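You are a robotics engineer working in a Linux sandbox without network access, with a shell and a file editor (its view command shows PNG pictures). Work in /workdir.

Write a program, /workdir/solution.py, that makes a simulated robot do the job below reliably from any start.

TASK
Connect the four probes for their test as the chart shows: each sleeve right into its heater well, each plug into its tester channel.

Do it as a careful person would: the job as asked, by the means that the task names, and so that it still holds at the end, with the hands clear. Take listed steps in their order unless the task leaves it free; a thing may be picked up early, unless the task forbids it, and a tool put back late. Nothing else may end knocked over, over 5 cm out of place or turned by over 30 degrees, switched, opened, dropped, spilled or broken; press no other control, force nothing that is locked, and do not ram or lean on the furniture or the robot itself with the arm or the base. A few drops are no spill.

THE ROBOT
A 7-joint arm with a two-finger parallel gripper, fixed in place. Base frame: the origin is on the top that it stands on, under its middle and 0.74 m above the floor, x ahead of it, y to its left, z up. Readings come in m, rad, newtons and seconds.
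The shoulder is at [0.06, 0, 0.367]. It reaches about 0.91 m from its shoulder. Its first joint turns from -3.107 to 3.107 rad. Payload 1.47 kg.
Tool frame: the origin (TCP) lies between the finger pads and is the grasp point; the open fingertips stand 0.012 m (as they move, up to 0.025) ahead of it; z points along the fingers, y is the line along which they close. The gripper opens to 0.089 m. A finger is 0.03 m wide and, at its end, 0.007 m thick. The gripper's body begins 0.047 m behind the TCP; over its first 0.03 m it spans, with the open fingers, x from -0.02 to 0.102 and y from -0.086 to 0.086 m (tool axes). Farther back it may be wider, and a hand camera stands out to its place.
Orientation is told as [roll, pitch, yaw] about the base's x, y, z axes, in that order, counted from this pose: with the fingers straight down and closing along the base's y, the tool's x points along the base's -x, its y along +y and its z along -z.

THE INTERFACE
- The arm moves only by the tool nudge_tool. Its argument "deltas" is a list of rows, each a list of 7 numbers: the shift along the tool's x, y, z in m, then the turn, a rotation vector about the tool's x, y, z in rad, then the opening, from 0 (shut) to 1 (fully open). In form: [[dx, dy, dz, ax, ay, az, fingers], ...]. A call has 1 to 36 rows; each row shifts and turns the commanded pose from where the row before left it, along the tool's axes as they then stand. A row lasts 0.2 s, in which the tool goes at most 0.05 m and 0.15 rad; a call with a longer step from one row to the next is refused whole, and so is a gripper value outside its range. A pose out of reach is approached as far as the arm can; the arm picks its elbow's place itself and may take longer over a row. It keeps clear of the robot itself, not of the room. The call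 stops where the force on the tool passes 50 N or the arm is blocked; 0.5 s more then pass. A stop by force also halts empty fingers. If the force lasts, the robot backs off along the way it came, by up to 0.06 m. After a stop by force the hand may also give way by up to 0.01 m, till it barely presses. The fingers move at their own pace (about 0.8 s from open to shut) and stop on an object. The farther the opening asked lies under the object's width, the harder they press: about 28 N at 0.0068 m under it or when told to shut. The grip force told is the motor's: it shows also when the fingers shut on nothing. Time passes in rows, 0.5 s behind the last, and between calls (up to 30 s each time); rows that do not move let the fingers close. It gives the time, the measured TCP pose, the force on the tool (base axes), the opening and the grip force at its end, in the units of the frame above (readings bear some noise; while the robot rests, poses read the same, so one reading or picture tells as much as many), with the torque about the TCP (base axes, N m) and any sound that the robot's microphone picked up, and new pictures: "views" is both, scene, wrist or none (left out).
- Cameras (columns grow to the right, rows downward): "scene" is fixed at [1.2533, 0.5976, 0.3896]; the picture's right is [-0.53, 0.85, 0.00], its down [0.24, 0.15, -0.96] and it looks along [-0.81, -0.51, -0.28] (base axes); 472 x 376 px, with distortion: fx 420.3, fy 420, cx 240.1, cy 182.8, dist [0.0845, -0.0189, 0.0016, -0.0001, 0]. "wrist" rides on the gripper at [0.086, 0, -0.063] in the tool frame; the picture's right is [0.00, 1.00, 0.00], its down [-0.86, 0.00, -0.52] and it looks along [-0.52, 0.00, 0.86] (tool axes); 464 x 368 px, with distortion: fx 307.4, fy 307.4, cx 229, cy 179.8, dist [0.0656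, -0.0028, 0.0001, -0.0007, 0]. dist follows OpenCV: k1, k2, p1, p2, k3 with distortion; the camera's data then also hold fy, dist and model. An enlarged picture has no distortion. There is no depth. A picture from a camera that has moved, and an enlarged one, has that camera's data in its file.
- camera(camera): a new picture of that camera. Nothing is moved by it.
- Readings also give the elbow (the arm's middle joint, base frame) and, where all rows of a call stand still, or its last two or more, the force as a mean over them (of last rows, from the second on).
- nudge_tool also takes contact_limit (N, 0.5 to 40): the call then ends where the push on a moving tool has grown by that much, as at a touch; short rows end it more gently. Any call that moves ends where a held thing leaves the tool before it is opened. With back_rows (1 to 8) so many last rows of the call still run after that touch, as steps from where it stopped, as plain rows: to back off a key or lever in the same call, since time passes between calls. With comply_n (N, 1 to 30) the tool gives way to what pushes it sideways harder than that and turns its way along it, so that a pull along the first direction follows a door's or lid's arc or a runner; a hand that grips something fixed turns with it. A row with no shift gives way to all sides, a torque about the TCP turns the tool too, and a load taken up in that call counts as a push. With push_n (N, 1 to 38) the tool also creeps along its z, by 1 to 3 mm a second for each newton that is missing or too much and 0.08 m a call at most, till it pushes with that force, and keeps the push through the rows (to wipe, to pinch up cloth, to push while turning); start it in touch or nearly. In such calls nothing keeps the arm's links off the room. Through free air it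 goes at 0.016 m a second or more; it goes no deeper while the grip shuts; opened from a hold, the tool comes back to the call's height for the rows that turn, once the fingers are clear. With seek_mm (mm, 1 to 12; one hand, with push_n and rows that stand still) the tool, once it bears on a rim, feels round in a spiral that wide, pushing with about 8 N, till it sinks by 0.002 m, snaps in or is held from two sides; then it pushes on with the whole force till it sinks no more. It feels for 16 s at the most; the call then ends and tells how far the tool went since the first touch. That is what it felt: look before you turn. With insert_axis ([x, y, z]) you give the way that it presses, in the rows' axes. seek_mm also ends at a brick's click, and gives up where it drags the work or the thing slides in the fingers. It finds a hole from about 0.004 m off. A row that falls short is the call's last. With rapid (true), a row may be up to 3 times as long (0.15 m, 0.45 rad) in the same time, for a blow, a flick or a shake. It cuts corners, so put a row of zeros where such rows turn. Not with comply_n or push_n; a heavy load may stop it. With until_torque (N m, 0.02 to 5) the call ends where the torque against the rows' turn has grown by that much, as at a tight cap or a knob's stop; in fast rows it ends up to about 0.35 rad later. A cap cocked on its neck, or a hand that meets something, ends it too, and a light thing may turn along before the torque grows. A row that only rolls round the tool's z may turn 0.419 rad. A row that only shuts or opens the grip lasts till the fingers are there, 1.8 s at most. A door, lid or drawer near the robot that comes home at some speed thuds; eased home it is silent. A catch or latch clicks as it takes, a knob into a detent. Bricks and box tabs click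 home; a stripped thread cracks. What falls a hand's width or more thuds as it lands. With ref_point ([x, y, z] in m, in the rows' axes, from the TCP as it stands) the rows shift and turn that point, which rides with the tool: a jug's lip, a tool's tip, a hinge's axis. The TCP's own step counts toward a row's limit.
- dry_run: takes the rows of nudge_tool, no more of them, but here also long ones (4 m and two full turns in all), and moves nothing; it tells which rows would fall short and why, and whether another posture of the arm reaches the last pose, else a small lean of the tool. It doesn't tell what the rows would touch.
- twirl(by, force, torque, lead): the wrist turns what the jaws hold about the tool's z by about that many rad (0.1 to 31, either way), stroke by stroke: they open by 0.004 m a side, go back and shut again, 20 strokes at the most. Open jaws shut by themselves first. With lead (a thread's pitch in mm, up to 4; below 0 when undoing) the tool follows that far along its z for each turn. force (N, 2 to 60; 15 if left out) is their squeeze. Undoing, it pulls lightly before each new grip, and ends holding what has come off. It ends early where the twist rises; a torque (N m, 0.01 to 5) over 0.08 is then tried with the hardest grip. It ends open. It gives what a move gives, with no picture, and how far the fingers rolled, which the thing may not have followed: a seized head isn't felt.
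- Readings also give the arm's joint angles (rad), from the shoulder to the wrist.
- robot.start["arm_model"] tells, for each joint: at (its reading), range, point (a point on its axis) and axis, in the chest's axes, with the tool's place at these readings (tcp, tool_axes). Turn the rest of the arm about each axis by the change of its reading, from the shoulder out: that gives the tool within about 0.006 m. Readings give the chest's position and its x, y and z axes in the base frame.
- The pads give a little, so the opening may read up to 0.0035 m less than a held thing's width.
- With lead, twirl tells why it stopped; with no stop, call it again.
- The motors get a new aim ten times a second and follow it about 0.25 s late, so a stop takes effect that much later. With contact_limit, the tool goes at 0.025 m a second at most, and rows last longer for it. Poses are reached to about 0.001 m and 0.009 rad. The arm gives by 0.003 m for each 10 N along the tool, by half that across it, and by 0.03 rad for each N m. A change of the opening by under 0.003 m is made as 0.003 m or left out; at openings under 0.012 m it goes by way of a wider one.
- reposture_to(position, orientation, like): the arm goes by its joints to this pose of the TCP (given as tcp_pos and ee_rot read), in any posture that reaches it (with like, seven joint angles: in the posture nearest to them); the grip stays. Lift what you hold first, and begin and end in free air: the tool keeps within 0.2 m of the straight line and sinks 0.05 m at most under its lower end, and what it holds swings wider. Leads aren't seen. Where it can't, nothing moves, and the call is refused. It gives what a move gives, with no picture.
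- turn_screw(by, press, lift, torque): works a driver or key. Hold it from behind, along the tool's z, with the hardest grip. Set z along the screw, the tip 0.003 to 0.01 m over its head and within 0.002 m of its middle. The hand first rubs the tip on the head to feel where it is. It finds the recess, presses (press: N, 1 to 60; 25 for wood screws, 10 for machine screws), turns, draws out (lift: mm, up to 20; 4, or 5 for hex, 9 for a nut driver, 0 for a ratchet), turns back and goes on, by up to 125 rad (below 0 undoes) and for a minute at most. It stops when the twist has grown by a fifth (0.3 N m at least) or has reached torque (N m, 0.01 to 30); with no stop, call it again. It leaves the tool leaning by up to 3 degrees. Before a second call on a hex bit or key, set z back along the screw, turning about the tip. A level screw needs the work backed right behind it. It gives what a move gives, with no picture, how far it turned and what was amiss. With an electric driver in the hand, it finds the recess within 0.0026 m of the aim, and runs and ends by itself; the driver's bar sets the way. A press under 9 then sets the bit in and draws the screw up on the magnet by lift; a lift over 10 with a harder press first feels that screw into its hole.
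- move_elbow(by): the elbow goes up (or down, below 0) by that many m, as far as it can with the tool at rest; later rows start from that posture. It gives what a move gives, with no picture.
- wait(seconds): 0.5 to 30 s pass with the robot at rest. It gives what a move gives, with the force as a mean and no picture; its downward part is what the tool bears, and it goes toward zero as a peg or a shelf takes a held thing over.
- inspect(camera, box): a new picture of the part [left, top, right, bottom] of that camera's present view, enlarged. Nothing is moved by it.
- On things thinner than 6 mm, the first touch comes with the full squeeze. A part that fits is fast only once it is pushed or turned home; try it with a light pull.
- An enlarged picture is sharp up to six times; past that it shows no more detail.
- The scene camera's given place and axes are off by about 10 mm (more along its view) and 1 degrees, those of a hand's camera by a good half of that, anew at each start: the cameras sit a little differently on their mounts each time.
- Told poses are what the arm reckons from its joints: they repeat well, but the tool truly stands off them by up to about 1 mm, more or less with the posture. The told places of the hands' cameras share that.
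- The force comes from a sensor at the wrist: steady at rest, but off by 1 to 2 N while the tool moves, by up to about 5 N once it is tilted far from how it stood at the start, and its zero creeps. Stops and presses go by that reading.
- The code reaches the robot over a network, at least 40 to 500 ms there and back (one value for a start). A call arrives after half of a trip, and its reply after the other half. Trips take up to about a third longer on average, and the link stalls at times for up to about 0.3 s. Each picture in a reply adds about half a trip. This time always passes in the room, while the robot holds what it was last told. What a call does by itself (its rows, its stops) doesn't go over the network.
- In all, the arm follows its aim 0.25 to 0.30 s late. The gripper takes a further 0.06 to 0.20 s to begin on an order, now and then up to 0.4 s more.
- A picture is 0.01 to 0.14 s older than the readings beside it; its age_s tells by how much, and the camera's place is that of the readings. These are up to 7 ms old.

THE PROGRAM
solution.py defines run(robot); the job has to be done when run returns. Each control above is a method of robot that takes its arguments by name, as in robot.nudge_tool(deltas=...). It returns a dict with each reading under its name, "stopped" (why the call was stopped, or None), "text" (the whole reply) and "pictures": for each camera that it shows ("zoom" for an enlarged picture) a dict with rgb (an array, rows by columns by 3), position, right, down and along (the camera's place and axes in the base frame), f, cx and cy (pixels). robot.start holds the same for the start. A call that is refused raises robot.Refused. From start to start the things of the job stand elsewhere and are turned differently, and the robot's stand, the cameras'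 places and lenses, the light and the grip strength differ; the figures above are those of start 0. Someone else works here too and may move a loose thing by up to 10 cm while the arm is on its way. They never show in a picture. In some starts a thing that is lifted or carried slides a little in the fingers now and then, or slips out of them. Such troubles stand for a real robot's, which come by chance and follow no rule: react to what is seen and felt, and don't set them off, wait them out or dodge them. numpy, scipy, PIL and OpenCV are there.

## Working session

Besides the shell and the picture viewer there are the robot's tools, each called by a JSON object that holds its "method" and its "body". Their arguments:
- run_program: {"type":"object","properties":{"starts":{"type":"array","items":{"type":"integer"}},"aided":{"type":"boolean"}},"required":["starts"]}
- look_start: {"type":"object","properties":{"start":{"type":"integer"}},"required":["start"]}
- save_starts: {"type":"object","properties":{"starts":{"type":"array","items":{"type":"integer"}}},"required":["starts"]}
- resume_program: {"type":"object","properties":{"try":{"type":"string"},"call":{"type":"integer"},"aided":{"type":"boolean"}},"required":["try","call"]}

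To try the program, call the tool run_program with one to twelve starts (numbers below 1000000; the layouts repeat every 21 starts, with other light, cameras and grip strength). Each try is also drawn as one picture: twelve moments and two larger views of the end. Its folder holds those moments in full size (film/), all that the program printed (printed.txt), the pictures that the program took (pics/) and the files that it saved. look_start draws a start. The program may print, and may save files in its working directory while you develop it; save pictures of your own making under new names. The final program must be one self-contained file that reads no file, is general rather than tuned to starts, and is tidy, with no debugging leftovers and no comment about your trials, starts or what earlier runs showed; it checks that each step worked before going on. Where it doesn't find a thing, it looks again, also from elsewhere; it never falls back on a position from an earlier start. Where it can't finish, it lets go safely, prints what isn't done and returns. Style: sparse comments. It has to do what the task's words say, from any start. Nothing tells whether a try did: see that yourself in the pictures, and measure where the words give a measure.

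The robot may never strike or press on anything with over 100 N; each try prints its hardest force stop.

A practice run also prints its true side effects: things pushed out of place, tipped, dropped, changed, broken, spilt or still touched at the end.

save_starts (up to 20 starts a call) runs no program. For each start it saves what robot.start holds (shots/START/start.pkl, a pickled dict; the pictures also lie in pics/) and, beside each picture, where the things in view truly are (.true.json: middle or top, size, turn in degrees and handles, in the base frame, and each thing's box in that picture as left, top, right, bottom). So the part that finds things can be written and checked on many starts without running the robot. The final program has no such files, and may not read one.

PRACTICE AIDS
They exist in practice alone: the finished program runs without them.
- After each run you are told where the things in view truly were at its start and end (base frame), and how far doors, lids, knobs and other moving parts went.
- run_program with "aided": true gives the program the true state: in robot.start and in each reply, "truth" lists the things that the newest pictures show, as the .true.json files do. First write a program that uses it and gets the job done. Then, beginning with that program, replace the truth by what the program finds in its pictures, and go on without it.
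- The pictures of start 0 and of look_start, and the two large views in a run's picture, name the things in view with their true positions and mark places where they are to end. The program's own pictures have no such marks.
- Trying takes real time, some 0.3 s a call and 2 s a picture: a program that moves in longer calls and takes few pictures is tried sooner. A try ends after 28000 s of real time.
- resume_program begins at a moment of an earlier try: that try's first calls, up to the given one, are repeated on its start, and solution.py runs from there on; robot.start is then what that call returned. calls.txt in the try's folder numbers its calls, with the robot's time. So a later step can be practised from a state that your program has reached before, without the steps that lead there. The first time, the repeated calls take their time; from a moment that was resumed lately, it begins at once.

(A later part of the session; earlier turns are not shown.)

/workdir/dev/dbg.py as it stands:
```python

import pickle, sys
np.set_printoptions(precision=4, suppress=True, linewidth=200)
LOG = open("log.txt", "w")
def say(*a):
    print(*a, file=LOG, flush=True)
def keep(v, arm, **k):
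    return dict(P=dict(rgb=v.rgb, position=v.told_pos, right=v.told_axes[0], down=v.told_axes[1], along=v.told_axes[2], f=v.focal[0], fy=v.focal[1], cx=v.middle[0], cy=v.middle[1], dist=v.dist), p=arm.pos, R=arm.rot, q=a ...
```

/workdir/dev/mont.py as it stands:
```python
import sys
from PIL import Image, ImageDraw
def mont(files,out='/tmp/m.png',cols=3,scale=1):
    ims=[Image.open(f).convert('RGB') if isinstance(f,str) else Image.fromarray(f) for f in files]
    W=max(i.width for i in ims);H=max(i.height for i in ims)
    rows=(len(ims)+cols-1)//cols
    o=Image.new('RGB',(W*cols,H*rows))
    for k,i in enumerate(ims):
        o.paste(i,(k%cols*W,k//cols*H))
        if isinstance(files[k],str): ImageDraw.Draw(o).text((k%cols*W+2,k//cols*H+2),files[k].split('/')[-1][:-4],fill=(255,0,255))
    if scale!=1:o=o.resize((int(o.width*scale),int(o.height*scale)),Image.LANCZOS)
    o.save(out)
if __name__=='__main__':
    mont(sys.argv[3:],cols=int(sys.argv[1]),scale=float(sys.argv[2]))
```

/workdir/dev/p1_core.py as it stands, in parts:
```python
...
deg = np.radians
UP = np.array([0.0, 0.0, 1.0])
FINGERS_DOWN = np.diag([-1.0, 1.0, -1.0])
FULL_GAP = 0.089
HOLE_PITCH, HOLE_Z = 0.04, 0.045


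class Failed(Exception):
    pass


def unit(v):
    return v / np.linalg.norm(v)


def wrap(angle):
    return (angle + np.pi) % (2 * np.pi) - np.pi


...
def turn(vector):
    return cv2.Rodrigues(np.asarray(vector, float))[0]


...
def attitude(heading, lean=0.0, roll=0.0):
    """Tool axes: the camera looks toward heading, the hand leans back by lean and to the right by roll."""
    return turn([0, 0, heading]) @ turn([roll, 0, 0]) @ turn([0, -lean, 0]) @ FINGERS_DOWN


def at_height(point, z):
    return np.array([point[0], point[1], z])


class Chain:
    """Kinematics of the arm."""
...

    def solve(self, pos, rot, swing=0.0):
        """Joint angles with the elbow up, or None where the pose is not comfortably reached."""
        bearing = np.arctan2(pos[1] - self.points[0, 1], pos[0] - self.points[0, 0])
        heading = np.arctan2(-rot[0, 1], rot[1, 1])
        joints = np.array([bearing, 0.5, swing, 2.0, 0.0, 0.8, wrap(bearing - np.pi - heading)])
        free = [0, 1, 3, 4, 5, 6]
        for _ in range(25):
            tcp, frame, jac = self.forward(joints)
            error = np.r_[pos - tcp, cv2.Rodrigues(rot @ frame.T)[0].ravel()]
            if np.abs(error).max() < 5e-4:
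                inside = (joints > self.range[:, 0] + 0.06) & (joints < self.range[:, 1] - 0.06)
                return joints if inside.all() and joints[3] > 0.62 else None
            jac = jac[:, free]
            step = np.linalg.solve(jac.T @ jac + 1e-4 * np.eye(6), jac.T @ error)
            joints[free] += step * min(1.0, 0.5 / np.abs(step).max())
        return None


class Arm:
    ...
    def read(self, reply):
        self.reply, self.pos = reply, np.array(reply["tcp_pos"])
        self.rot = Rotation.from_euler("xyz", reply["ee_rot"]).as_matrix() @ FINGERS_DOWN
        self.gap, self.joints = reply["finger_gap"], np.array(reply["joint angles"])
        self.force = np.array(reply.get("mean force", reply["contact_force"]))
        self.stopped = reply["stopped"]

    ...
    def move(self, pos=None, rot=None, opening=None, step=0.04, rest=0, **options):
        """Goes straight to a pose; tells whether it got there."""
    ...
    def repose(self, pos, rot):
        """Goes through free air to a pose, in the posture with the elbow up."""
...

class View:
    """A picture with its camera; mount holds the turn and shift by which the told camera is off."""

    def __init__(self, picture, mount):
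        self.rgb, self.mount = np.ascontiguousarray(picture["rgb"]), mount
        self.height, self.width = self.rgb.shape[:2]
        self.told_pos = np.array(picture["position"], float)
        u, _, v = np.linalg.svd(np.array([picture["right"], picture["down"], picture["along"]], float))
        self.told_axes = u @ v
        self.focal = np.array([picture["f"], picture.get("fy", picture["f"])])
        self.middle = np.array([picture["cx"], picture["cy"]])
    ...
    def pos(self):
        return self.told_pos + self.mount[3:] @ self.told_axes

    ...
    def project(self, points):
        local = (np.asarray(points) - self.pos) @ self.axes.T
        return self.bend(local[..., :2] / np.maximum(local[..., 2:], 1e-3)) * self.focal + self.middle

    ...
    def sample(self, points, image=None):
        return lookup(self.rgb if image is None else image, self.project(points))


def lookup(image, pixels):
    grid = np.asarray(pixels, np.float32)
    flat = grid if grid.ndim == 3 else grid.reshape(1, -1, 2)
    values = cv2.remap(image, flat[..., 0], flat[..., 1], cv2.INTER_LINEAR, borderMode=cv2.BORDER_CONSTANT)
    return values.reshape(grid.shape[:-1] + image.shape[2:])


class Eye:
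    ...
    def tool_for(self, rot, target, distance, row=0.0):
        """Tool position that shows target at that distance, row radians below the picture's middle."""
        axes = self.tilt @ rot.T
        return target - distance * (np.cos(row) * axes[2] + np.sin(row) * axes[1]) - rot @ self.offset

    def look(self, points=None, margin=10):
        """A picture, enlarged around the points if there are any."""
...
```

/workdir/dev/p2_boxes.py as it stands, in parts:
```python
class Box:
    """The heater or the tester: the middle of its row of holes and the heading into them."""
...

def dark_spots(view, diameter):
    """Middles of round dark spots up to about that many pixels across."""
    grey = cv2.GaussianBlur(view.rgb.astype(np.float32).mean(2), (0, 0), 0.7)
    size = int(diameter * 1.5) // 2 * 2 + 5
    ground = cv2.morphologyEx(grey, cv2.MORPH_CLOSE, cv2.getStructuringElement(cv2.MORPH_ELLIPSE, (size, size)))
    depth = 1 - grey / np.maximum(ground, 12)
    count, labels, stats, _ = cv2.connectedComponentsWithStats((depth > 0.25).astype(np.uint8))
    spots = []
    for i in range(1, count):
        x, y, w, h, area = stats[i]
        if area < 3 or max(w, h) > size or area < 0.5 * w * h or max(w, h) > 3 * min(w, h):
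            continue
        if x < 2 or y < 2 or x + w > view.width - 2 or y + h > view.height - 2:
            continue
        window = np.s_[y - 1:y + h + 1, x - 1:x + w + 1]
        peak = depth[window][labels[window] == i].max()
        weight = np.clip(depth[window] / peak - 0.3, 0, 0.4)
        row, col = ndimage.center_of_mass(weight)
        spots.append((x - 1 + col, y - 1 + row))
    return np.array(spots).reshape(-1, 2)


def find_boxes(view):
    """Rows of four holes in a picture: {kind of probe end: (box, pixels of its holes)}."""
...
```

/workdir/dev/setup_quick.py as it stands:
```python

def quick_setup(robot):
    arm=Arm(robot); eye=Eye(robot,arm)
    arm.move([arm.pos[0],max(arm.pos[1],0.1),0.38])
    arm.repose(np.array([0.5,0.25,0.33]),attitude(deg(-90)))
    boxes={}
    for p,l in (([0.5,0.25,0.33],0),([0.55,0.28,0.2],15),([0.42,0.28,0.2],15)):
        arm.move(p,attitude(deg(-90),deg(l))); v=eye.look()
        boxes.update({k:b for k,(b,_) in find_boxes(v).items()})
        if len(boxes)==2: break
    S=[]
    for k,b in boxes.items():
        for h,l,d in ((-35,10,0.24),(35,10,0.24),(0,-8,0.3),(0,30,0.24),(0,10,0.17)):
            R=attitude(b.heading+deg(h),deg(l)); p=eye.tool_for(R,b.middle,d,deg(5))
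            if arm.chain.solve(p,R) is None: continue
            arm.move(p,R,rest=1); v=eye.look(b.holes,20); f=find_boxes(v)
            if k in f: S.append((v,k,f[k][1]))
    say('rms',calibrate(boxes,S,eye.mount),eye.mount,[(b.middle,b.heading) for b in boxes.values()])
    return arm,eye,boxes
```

View /tmp/m.png

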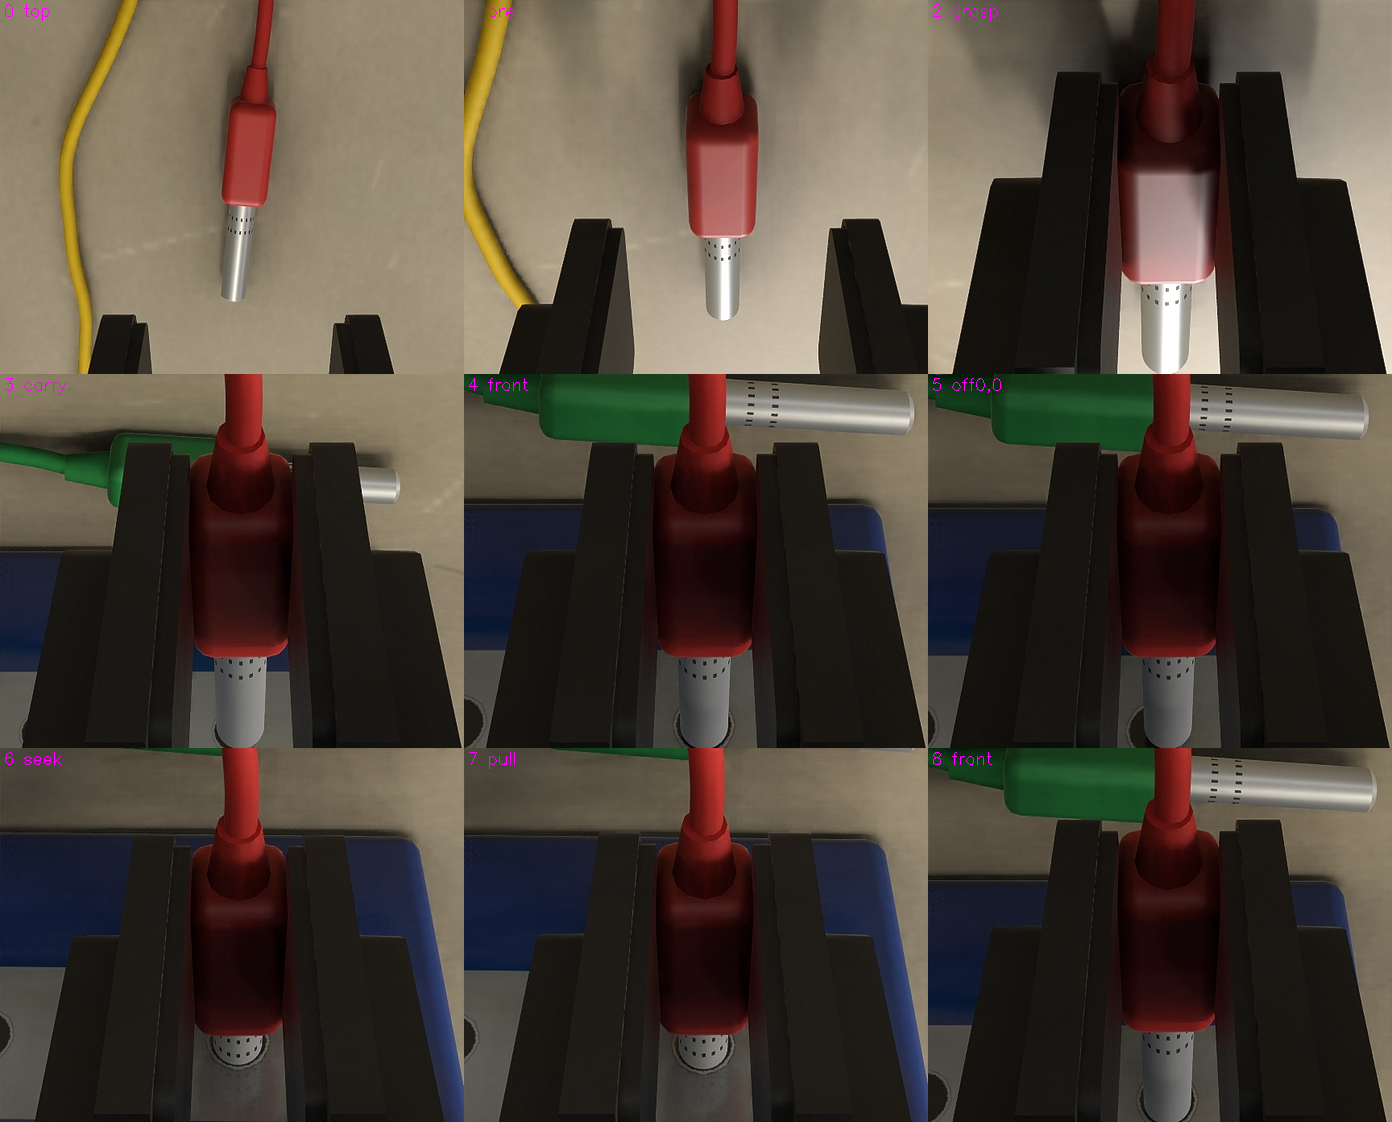

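```bash
cd /workdir; python3 - <<'E'
import pickle,sys,json
import numpy as np
sys.path.insert(0,'dev'); from mont import mont
exec(open('dev/p1_core.py').read())
np.set_printoptions(precision=3,suppress=True,linewidth=200)
for s in list(range(0,21,3))+[42,100,1000]:
    S=pickle.load(open(f'shots/{s}/start.pkl','rb')); c=Chain(S); print(s,S['chest position'],c.points[0],c.points[1], list(S.keys()) if s==0 else '')
c=Chain(pickle.load(open(f'shots/0/start.pkl','rb')))
import time;t=time.time()
for lean in (0,5,15,25,35):
    r=[x for x in np.arange(0.15,0.95,0.005) if c.solve(np.array([x,0,0.028]),attitude(deg(-15),deg(lean))) is not None]; print(lean,min(r),max(r))
for lean in (5,):
    r=[x for x in np.arange(0.05,0.95,0.005) if c.solve(np.array([x,0.1,0.028]),attitude(deg(180),deg(lean))) is not None]; print('plug',lean,min(r),max(r))
for roll in (-20,-10,0,10,20):
    r=[x for x in np.arange(0.15,0.95,0.005) if c.solve(np.array([x,0.18,0.068]),attitude(deg(-90),deg(5),deg(roll))) is not None]; print('ins',roll,min(r),max(r))
print(time.time()-t)
ims=[pickle.load(open(f'shots/{s}/start.pkl','rb'))['pictures']['scene']['rgb'] for s in (1,2,7,9,13,16)]
mont(ims,cols=3)
E
```

```text
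0 [-0.0001, 0.0003, 0.367] [0.06  0.    0.367] [0.06  0.    0.367] ['stopped', 'text', 'time', 'tcp_pos', 'ee_rot', 'contact_force', 'torque', 'finger_gap', 'grip_force', 'joint angles', 'elbow', 'chest position', 'chest axes', 'pictures', 'arm_model']
3 [-0.0, 0.0, 0.3672] [0.06  0.    0.367] [0.06  0.    0.367] 
6 [-0.0001, -0.0, 0.367] [0.06  0.    0.367] [0.06  0.    0.367] 
9 [-0.0002, -0.0002, 0.3672] [ 0.06  -0.     0.367] [ 0.06  -0.     0.367] 
12 [-0.0002, -0.0001, 0.3669] [ 0.06  -0.     0.367] [ 0.06  -0.     0.367] 
15 [-0.0, -0.0001, 0.367] [ 0.06  -0.     0.367] [ 0.06  -0.     0.367] 
18 [-0.0, 0.0001, 0.3671] [0.06  0.    0.367] [0.06  0.    0.367] 
42 [0.0, -0.0, 0.3669] [0.06  0.    0.367] [0.06  0.    0.367] 
100 [0.0001, 0.0, 0.3671] [0.06  0.    0.367] [0.06  0.    0.367] 
1000 [-0.0, -0.0002, 0.3668] [ 0.06  -0.     0.367] [ 0.06  -0.     0.367] 
0 0.2600000000000001 0.7700000000000006
5 0.27500000000000013 0.7900000000000006
15 0.29000000000000015 0.8250000000000006
25 0.27500000000000013 0.8550000000000006
35 0.28000000000000014 0.8750000000000007
plug 5 0.2149999999999999 0.7449999999999997
ins -20 0.15 0.6600000000000005
ins -10 0.15 0.7050000000000005
ins 0 0.15 0.7500000000000006
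ins 10 0.15 0.7900000000000006
ins 20 0.15 0.8250000000000006
2.7042603492736816
```

View /tmp/m.png

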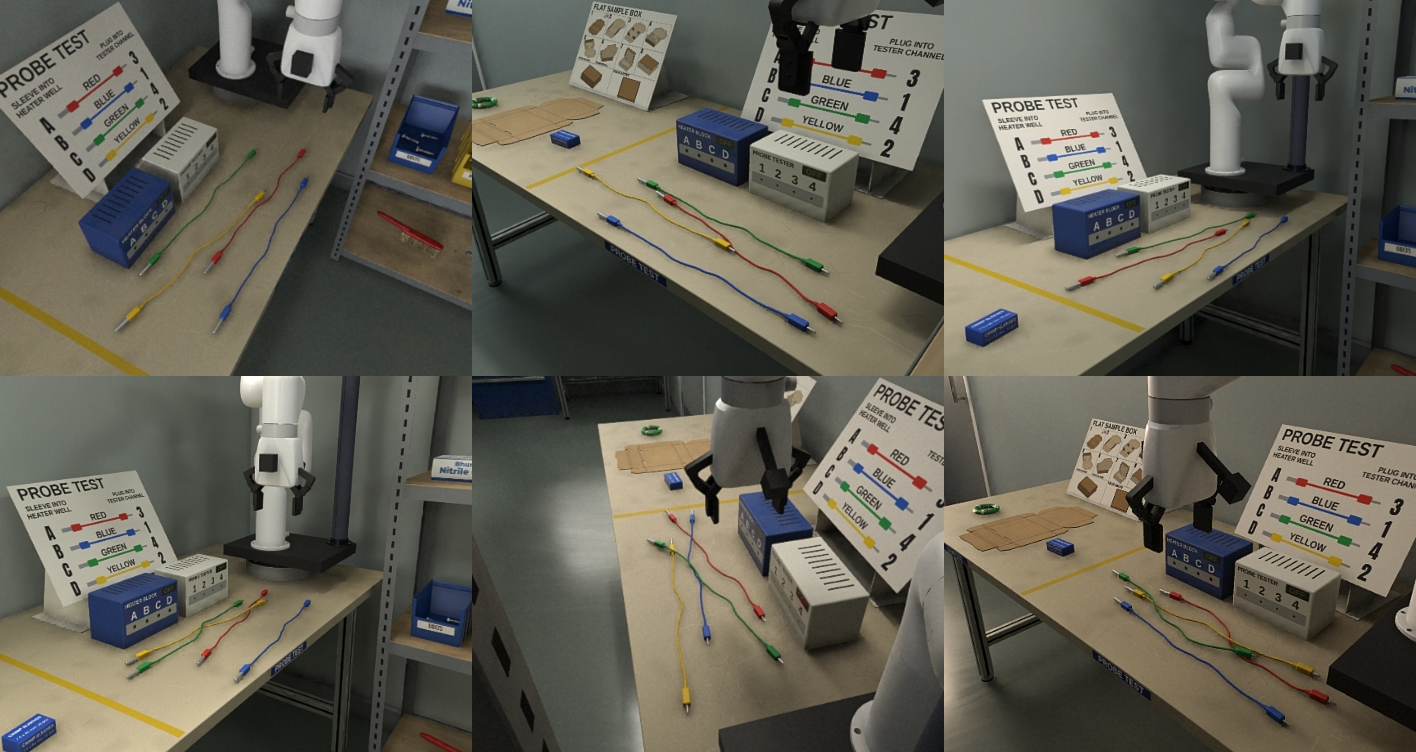

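```bash
cd /workdir; python3 - <<'E'
import pickle,sys,json
import numpy as np
sys.path.insert(0,'dev'); from mont import mont
exec(open('dev/p1_core.py').read())
np.set_printoptions(precision=3,suppress=True,linewidth=200)
ims=[]
for s in (0,1,2,3,4,6):
    L=pickle.load(open(f'runs/007_start{s}/log.pkl','rb'))
    v=View(L[1]['P'],np.zeros(6)); im=(np.clip((v.rgb/255.)**0.6,0,1)*255).astype(np.uint8)
    for z,c in ((0.1,(255,0,0)),(0.07,(0,255,0))):
        P=np.array([[-0.1,0.17,z],[0.14,0.17,z],[0.14,-0.1,z]]); P=np.vstack([np.linspace(P[0],P[1],30),np.linspace(P[1],P[2],30)])
        for q in v.project(P): cv2.circle(im,tuple(int(a) for a in q),1,c,-1)
    ims.append(im)
mont(ims,cols=3)
E
```

```text
(no output)
```

View /tmp/m.png

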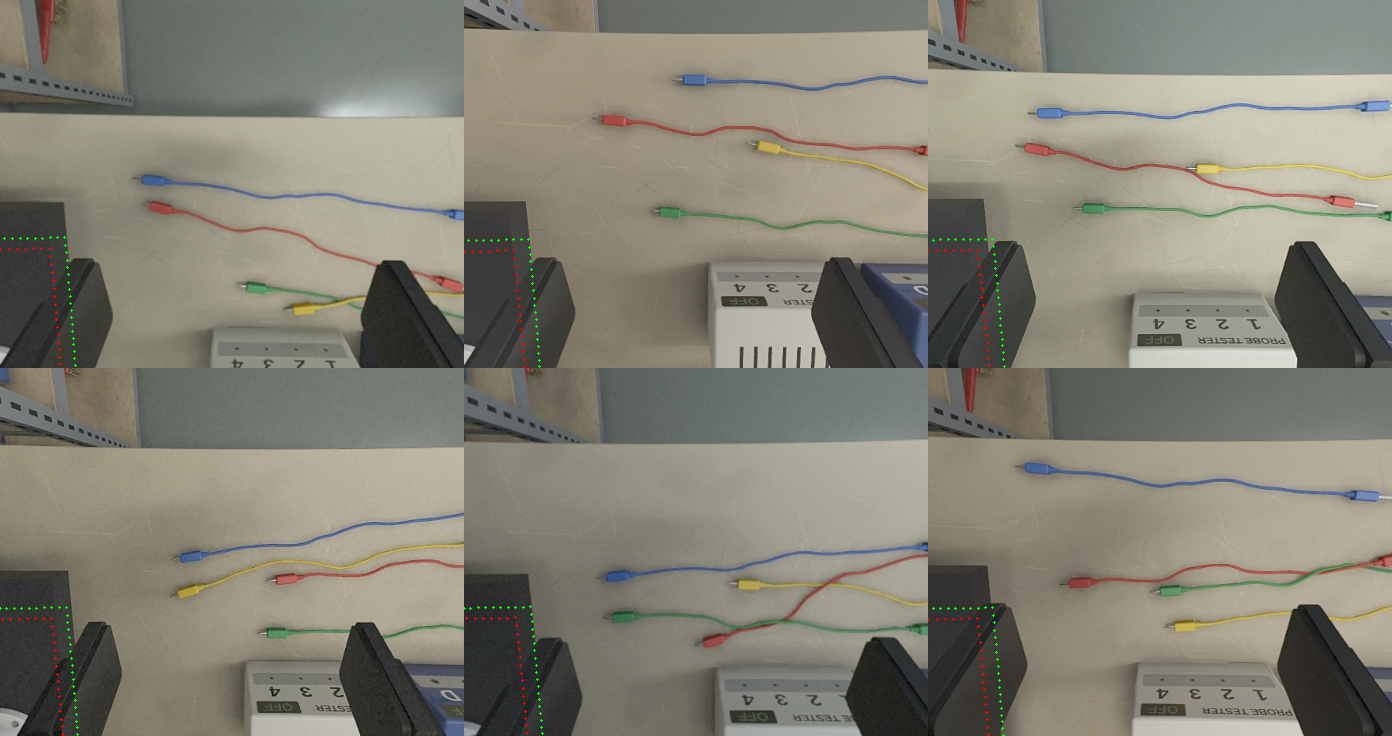

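```bash
cd /workdir; cat > dev/load.py <<'E'
import pickle,sys,glob,json
sys.path.insert(0,'/workdir/dev')
from mont import mont
for f in sorted(glob.glob('/workdir/dev/p[0-9]_*.py')): exec(compile(open(f).read(),f,'exec'))
np.set_printoptions(precision=4,suppress=True,linewidth=200)
E
python3 - <<'E'
exec(open('/workdir/dev/load.py').read())
ims=[]
for s in (6,10,11):
    L=pickle.load(open(f'/workdir/runs/008_start{s}/log.pkl','rb'))
    if s==6: print(type(L), len(L), L[0].keys() if isinstance(L,list) else L.keys())
for s in (0,1,2,3,4,5):
    L=pickle.load(open(f'/workdir/runs/007_start{s}/log.pkl','rb'))
    v=View(L[3]['P'],np.zeros(6)); f=find_boxes(v); print(s,list(f))
    for k,(b,_) in f.items():
        u,z=np.meshgrid(np.arange(-0.11,0.11,0.0005),np.arange(0.075,-0.05,-0.0005))
        ims.append(v.sample(b.middle+u[...,None]*b.right+z[...,None]*UP))
mont(ims,cols=3)
E
```

```text
<class 'list'> 19 dict_keys(['P', 'p', 'R', 'q', 'gap', 'mount', 'kind', 'tag'])
0 ['sleeve']
1 ['plug', 'sleeve']
2 ['plug', 'sleeve']
3 ['sleeve', 'plug']
4 ['plug', 'sleeve']
5 ['sleeve', 'plug']
```

View /tmp/m.png

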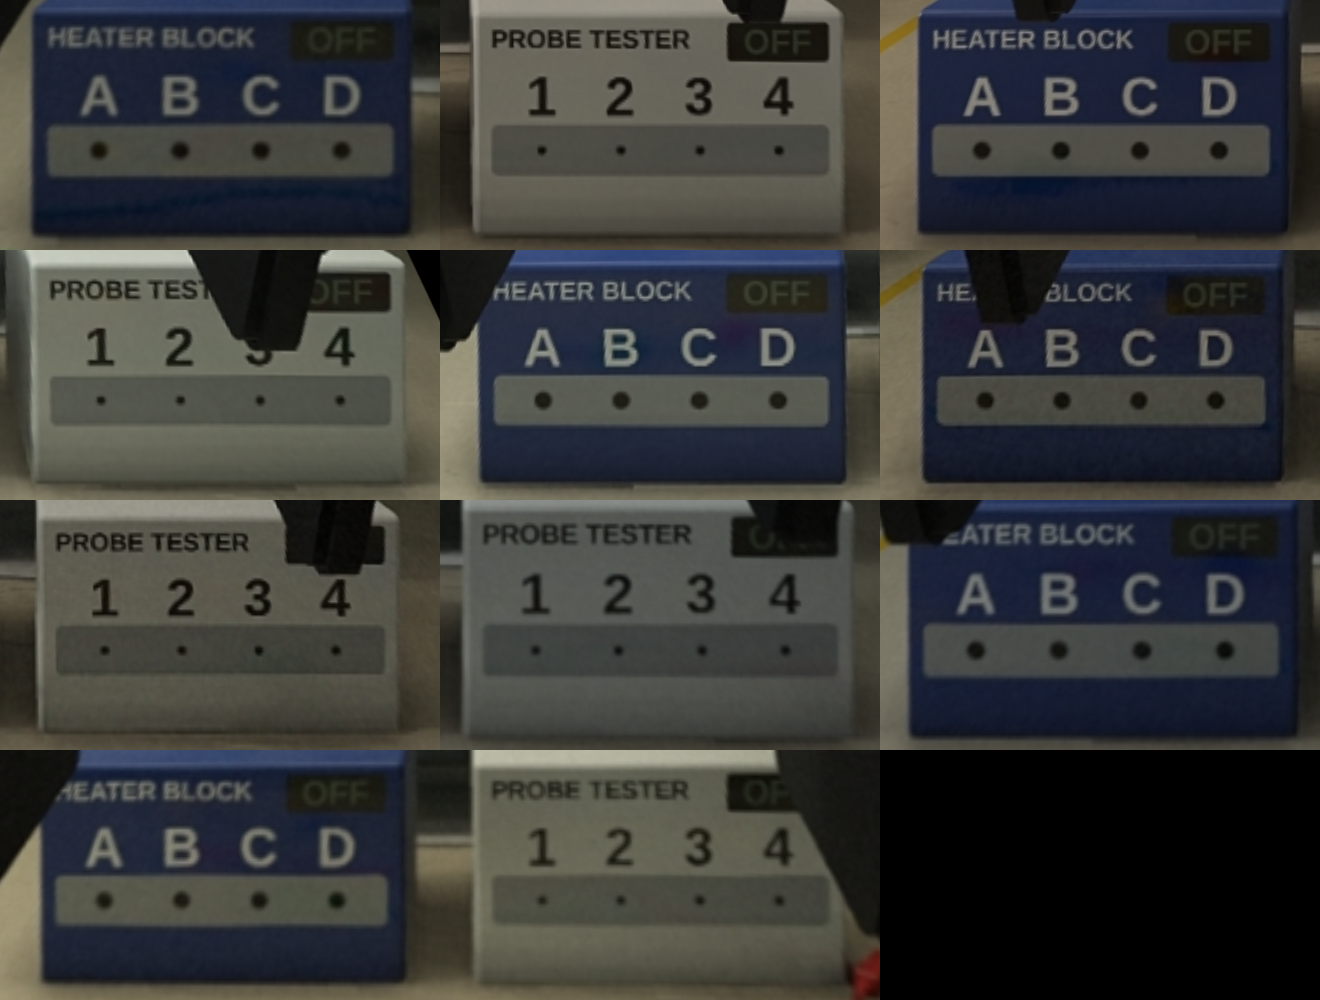

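```bash
cd /workdir; mv dev/p3_probes.py dev/old_probes.py; cat > dev/p3_chart.py <<'E'

def tints(rgb, blur=0.7):
    """How strongly each pixel shows each probe colour, in the order of COLOURS; over 1 counts."""
    r, g, b = np.moveaxis(cv2.GaussianBlur(rgb.astype(np.float32), (0, 0), blur), -1, 0)

    def lead(high, low):
        return (high - low) / (high + low + 14)

    return np.stack([lead(r, np.maximum(g, b)) / 0.2, lead(b, np.maximum(r, g)) / 0.11,
                     lead(g, np.maximum(r, b)) / 0.11,
                     np.minimum(lead(np.minimum(r, g), b) / 0.32, 2 + 10 * lead(r, g))], -1).astype(np.float32)


def glyph(ink):
    """The letter or digit that stands on a patch's middle line, scaled to a standard size."""
    count, labels, stats, _ = cv2.connectedComponentsWithStats((ink > 0.5).astype(np.uint8))
    rows, cols = ink.shape
    whole = [(area, x, y, w, h) for x, y, w, h, area in stats[1:]
             if 0 < x and x + w < cols and 0 < y < 0.4 * rows and 0.6 * rows < y + h < rows and h > 0.4 * rows]
    if not whole:
        return None
    _, x, y, w, h = max(whole)
    shape = cv2.resize(np.clip(ink[y:y + h, x:x + w], 0, 1).astype(np.float32), (16, 20), interpolation=cv2.INTER_AREA)
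    shape = cv2.GaussianBlur(shape, (0, 0), 0.8).ravel()
    return unit(shape - shape.mean())


def read_labels(view, box):
    """The glyphs over a box's holes, or None."""
    across, up = np.meshgrid(np.arange(-0.016, 0.016, 0.0005), np.arange(0.0405, 0.014, -0.0005))
    glyphs = []
    for hole in box.holes:
        red = view.sample(hole + across[..., None] * box.right + up[..., None] * UP)[..., 0].astype(float)
        ink = np.abs(red - np.median(red[:, [0, 1, -2, -1]]))
        glyphs.append(glyph(ink / max(np.percentile(ink, 93), 1)))
    return None if any(g is None for g in glyphs) else np.array(glyphs)


def chart_rows(sheet):
    """Left and right end of each colour's probe drawing on an upright picture of the chart, at 1 px a mm."""
    rows = []
    for tint in np.moveaxis(tints(sheet), -1, 0):
        count, labels, stats, _ = cv2.connectedComponentsWithStats((tint > 1).astype(np.uint8))
        best = None
        for i in np.flatnonzero((stats[:, 2] > 90) & (stats[:, 2] < 330) & (stats[:, 3] < 0.5 * stats[:, 2])):
            y, x = np.nonzero(labels == i)
            slope, base = np.polyfit(x, y, 1)
            left, middle, right = np.histogram(x, 5)[0][::2]
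            if min(left, right) > 1.6 * middle and np.std(y - slope * x) < 0.06 * np.ptp(x):
                if best is None or len(x) > best[0]:
                    best = len(x), [[end, slope * end + base] for end in (x.min(), x.max())]
        if best is None:
            return None
        rows.append(best[1])
    return np.array(rows)


def read_chart(sheet, labels):
    """{(colour, kind of end): number of its hole}, by matching the chart's glyphs to the boxes' labels."""
    rows = chart_rows(sheet)
    if rows is None:
        return None
    paper = cv2.GaussianBlur(sheet.max(2).astype(np.float32), (0, 0), 0.6)
    slants = [np.polyfit(rows[:, side, 1], rows[:, side, 0], 1)[0] for side in (0, 1)]
    wiring = {}
    for kind, span in (("sleeve", (-0.75, -0.17)), ("plug", (1.12, 1.7))):
        along, down = np.meshgrid(np.linspace(*span, 120), np.linspace(-0.17, 0.17, 70))
        likeness = []
        for left, right in rows:
            column = unit(np.array([np.polyval(np.polyfit([0, 1], slants, 1), np.mean(span)), 1]))
            patch = lookup(paper, left + along[..., None] * (right - left)
                           + down[..., None] * column * np.linalg.norm(right - left))
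            shape = glyph(1.15 - 1.2 * patch / max(np.percentile(patch, 75), 1))
            if shape is None:
                return None
            likeness.append(labels[kind] @ shape)
        holes = np.argmax(likeness, 1)
        if len(set(holes)) < 4 or np.max(likeness, 1).min() < 0.6:
            return None
        wiring.update({(colour, kind): int(hole) for colour, hole in zip(COLOURS, holes)})
    return wiring
E
python3 - <<'E'
s=open('/workdir/dev/p1_core.py').read()
s=s.replace('''HOLE_PITCH, HOLE_Z = 0.04, 0.045
''','''HOLE_PITCH, HOLE_Z = 0.04, 0.045
COLOURS, KINDS = ("red", "blue", "green", "yellow"), ("sleeve", "plug")
HANDLE_LENGTH, HANDLE_HALF, HANDLE_ROUND, RELIEF = 0.030, 0.0065, 0.0025, 0.009
METAL_LENGTH = {"sleeve": 0.032, "plug": 0.014}
METAL_RADIUS = {"sleeve": 0.00375, "plug": 0.00175}
''')
s=s.replace('''def at_height(point, z):''','''def heading_of(rot):
    return np.arctan2(-rot[0, 1], rot[1, 1])


def at_height(point, z):''')
s=s.replace('''        bearing = np.arctan2(pos[1] - self.points[0, 1], pos[0] - self.points[0, 0])
        heading = np.arctan2(-rot[0, 1], rot[1, 1])
        joints = np.array([bearing, 0.5, swing, 2.0, 0.0, 0.8, wrap(bearing - np.pi - heading)])
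''','''        bearing = self.bearing(pos)
        joints = np.array([bearing, 0.5, 0.0, 2.0, 0.0, 0.8, wrap(bearing - np.pi - heading_of(rot))])
''')
s=s.replace('''    def solve(self, pos, rot, swing=0.0):''','''    def bearing(self, pos):
        return np.arctan2(pos[1] - self.points[0, 1], pos[0] - self.points[0, 0])

    def solve(self, pos, rot):''')
s=s.replace('''

class View:''','''
    def spin_to(self, pos, rot, joints):
        """The change of heading to that pose on the way that the last joint's range allows."""
        rough = self.chain.bearing(pos) - joints[6] - self.chain.bearing(self.aim) + self.joints[6]
        return rough + wrap(heading_of(rot) - heading_of(self.aim_rot) - rough)

    def sweep(self, pos, rot, **options):
        """Like move, but turns the long way round where it has to."""
        joints = self.chain.solve(pos, rot)
        spin = 0.0 if joints is None else self.spin_to(pos, rot, joints)
        if abs(spin) > 2.5:
            self.move((self.aim + pos) / 2, turn([0, 0, spin / 2]) @ self.aim_rot, **options)
        return self.move(pos, rot, **options)

    def fly(self, pos, rot, opening=None):
        """Takes the empty hand over the things to a pose; tells whether it got there."""
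        joints = self.chain.solve(pos, rot)
        if joints is None:
            return False
        if self.aim[2] < CRUISE - 0.01:
            self.move(at_height(self.aim, CRUISE))
        over = at_height(pos, max(pos[2], CRUISE))
        there = self.sweep(over, rot, opening=opening, step=0.048)
        if not there or np.abs(self.joints - joints)[[0, 2, 6]].max() > 0.4:
            self.repose(over, rot)
        return self.move(pos, rot, rest=1)


class View:''',1)
s=s.replace("FULL_GAP = 0.089\n","FULL_GAP, CRUISE = 0.089, 0.16\n")
open('/workdir/dev/p1_core.py','w').write(s)
s=open('/workdir/dev/p2_boxes.py').read()
s=s.replace('''

def dark_spots''','''
    def at(self, right, out, z):
        return at_height(self.middle + right * self.right - out * self.inward, z)

    def local(self, points):
        """Points as (to the right of the middle, out from the face, height)."""
        return (points - at_height(self.middle, 0)) @ np.array([self.right, -self.inward, UP]).T


def dark_spots''',1)
open('/workdir/dev/p2_boxes.py','w').write(s)
E
cat > dev/t_setup.py <<'E'

def run(robot):
    L=[]
    try: go(robot,L)
    finally: pickle.dump(L,open('log.pkl','wb'))
def go(robot,L):
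    arm,eye,boxes=quick_setup(robot)
    bench=Box((boxes['sleeve'].middle+boxes['plug'].middle)/2,boxes['sleeve'].heading)
    B={k:(b.middle,b.heading) for k,b in boxes.items()}
    for k,b in boxes.items():
        R=attitude(b.heading,deg(25)); ok=arm.fly(eye.tool_for(R,b.middle,0.26,deg(-5)),R)
        L.append(keep(eye.look(b.holes,20),arm,tag=k,boxes=B,ok=ok))
    for lean,d,u in ((30,0.5,0),(15,0.5,0),(30,0.55,0.1)):
        R=attitude(bench.heading,deg(lean)); ok=arm.fly(eye.tool_for(R,bench.at(u,-0.18,0.17),d,deg(-3)),R)
        L.append(keep(eye.look(),arm,tag='chart',ok=ok))
    for x in (0.33,0.66):
        R=attitude(bench.heading,deg(-18)); c=bench.at(0,0.17,0); c[0]=x
        ok=arm.fly(eye.tool_for(R,c,0.42,deg(-13)),R)
        L.append(keep(eye.look(),arm,tag='survey',ok=ok))
        o=robot.camera(camera='wrist'); L[-1]['truth']=o.get('truth')
        for t in o['truth']:
            if 'sleeve' in t['name'] and 'probe' in t['name'] and x>0.5 or 'jack plug' in t['name'] and x<0.5:
                p=np.array(t['centre']); L.append(keep(eye.look(p+np.array([[.045,.03,0],[-.045,-.03,0]]),0),arm,tag=t['name'],centre=p))
    say([l.get('ok') for l in L],arm.reply['time'])
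E
cat > dev/build.sh <<'E'
#!/bin/bash
cd /workdir; cat dev/p[0-9]_*.py "$@" > solution.py; python3 -c "import ast;ast.parse(open('solution.py').read())"; wc -l solution.py
E
chmod +x dev/build.sh; dev/build.sh dev/dbg.py dev/setup_quick.py dev/t_setup.py
```

```text
504 solution.py
```

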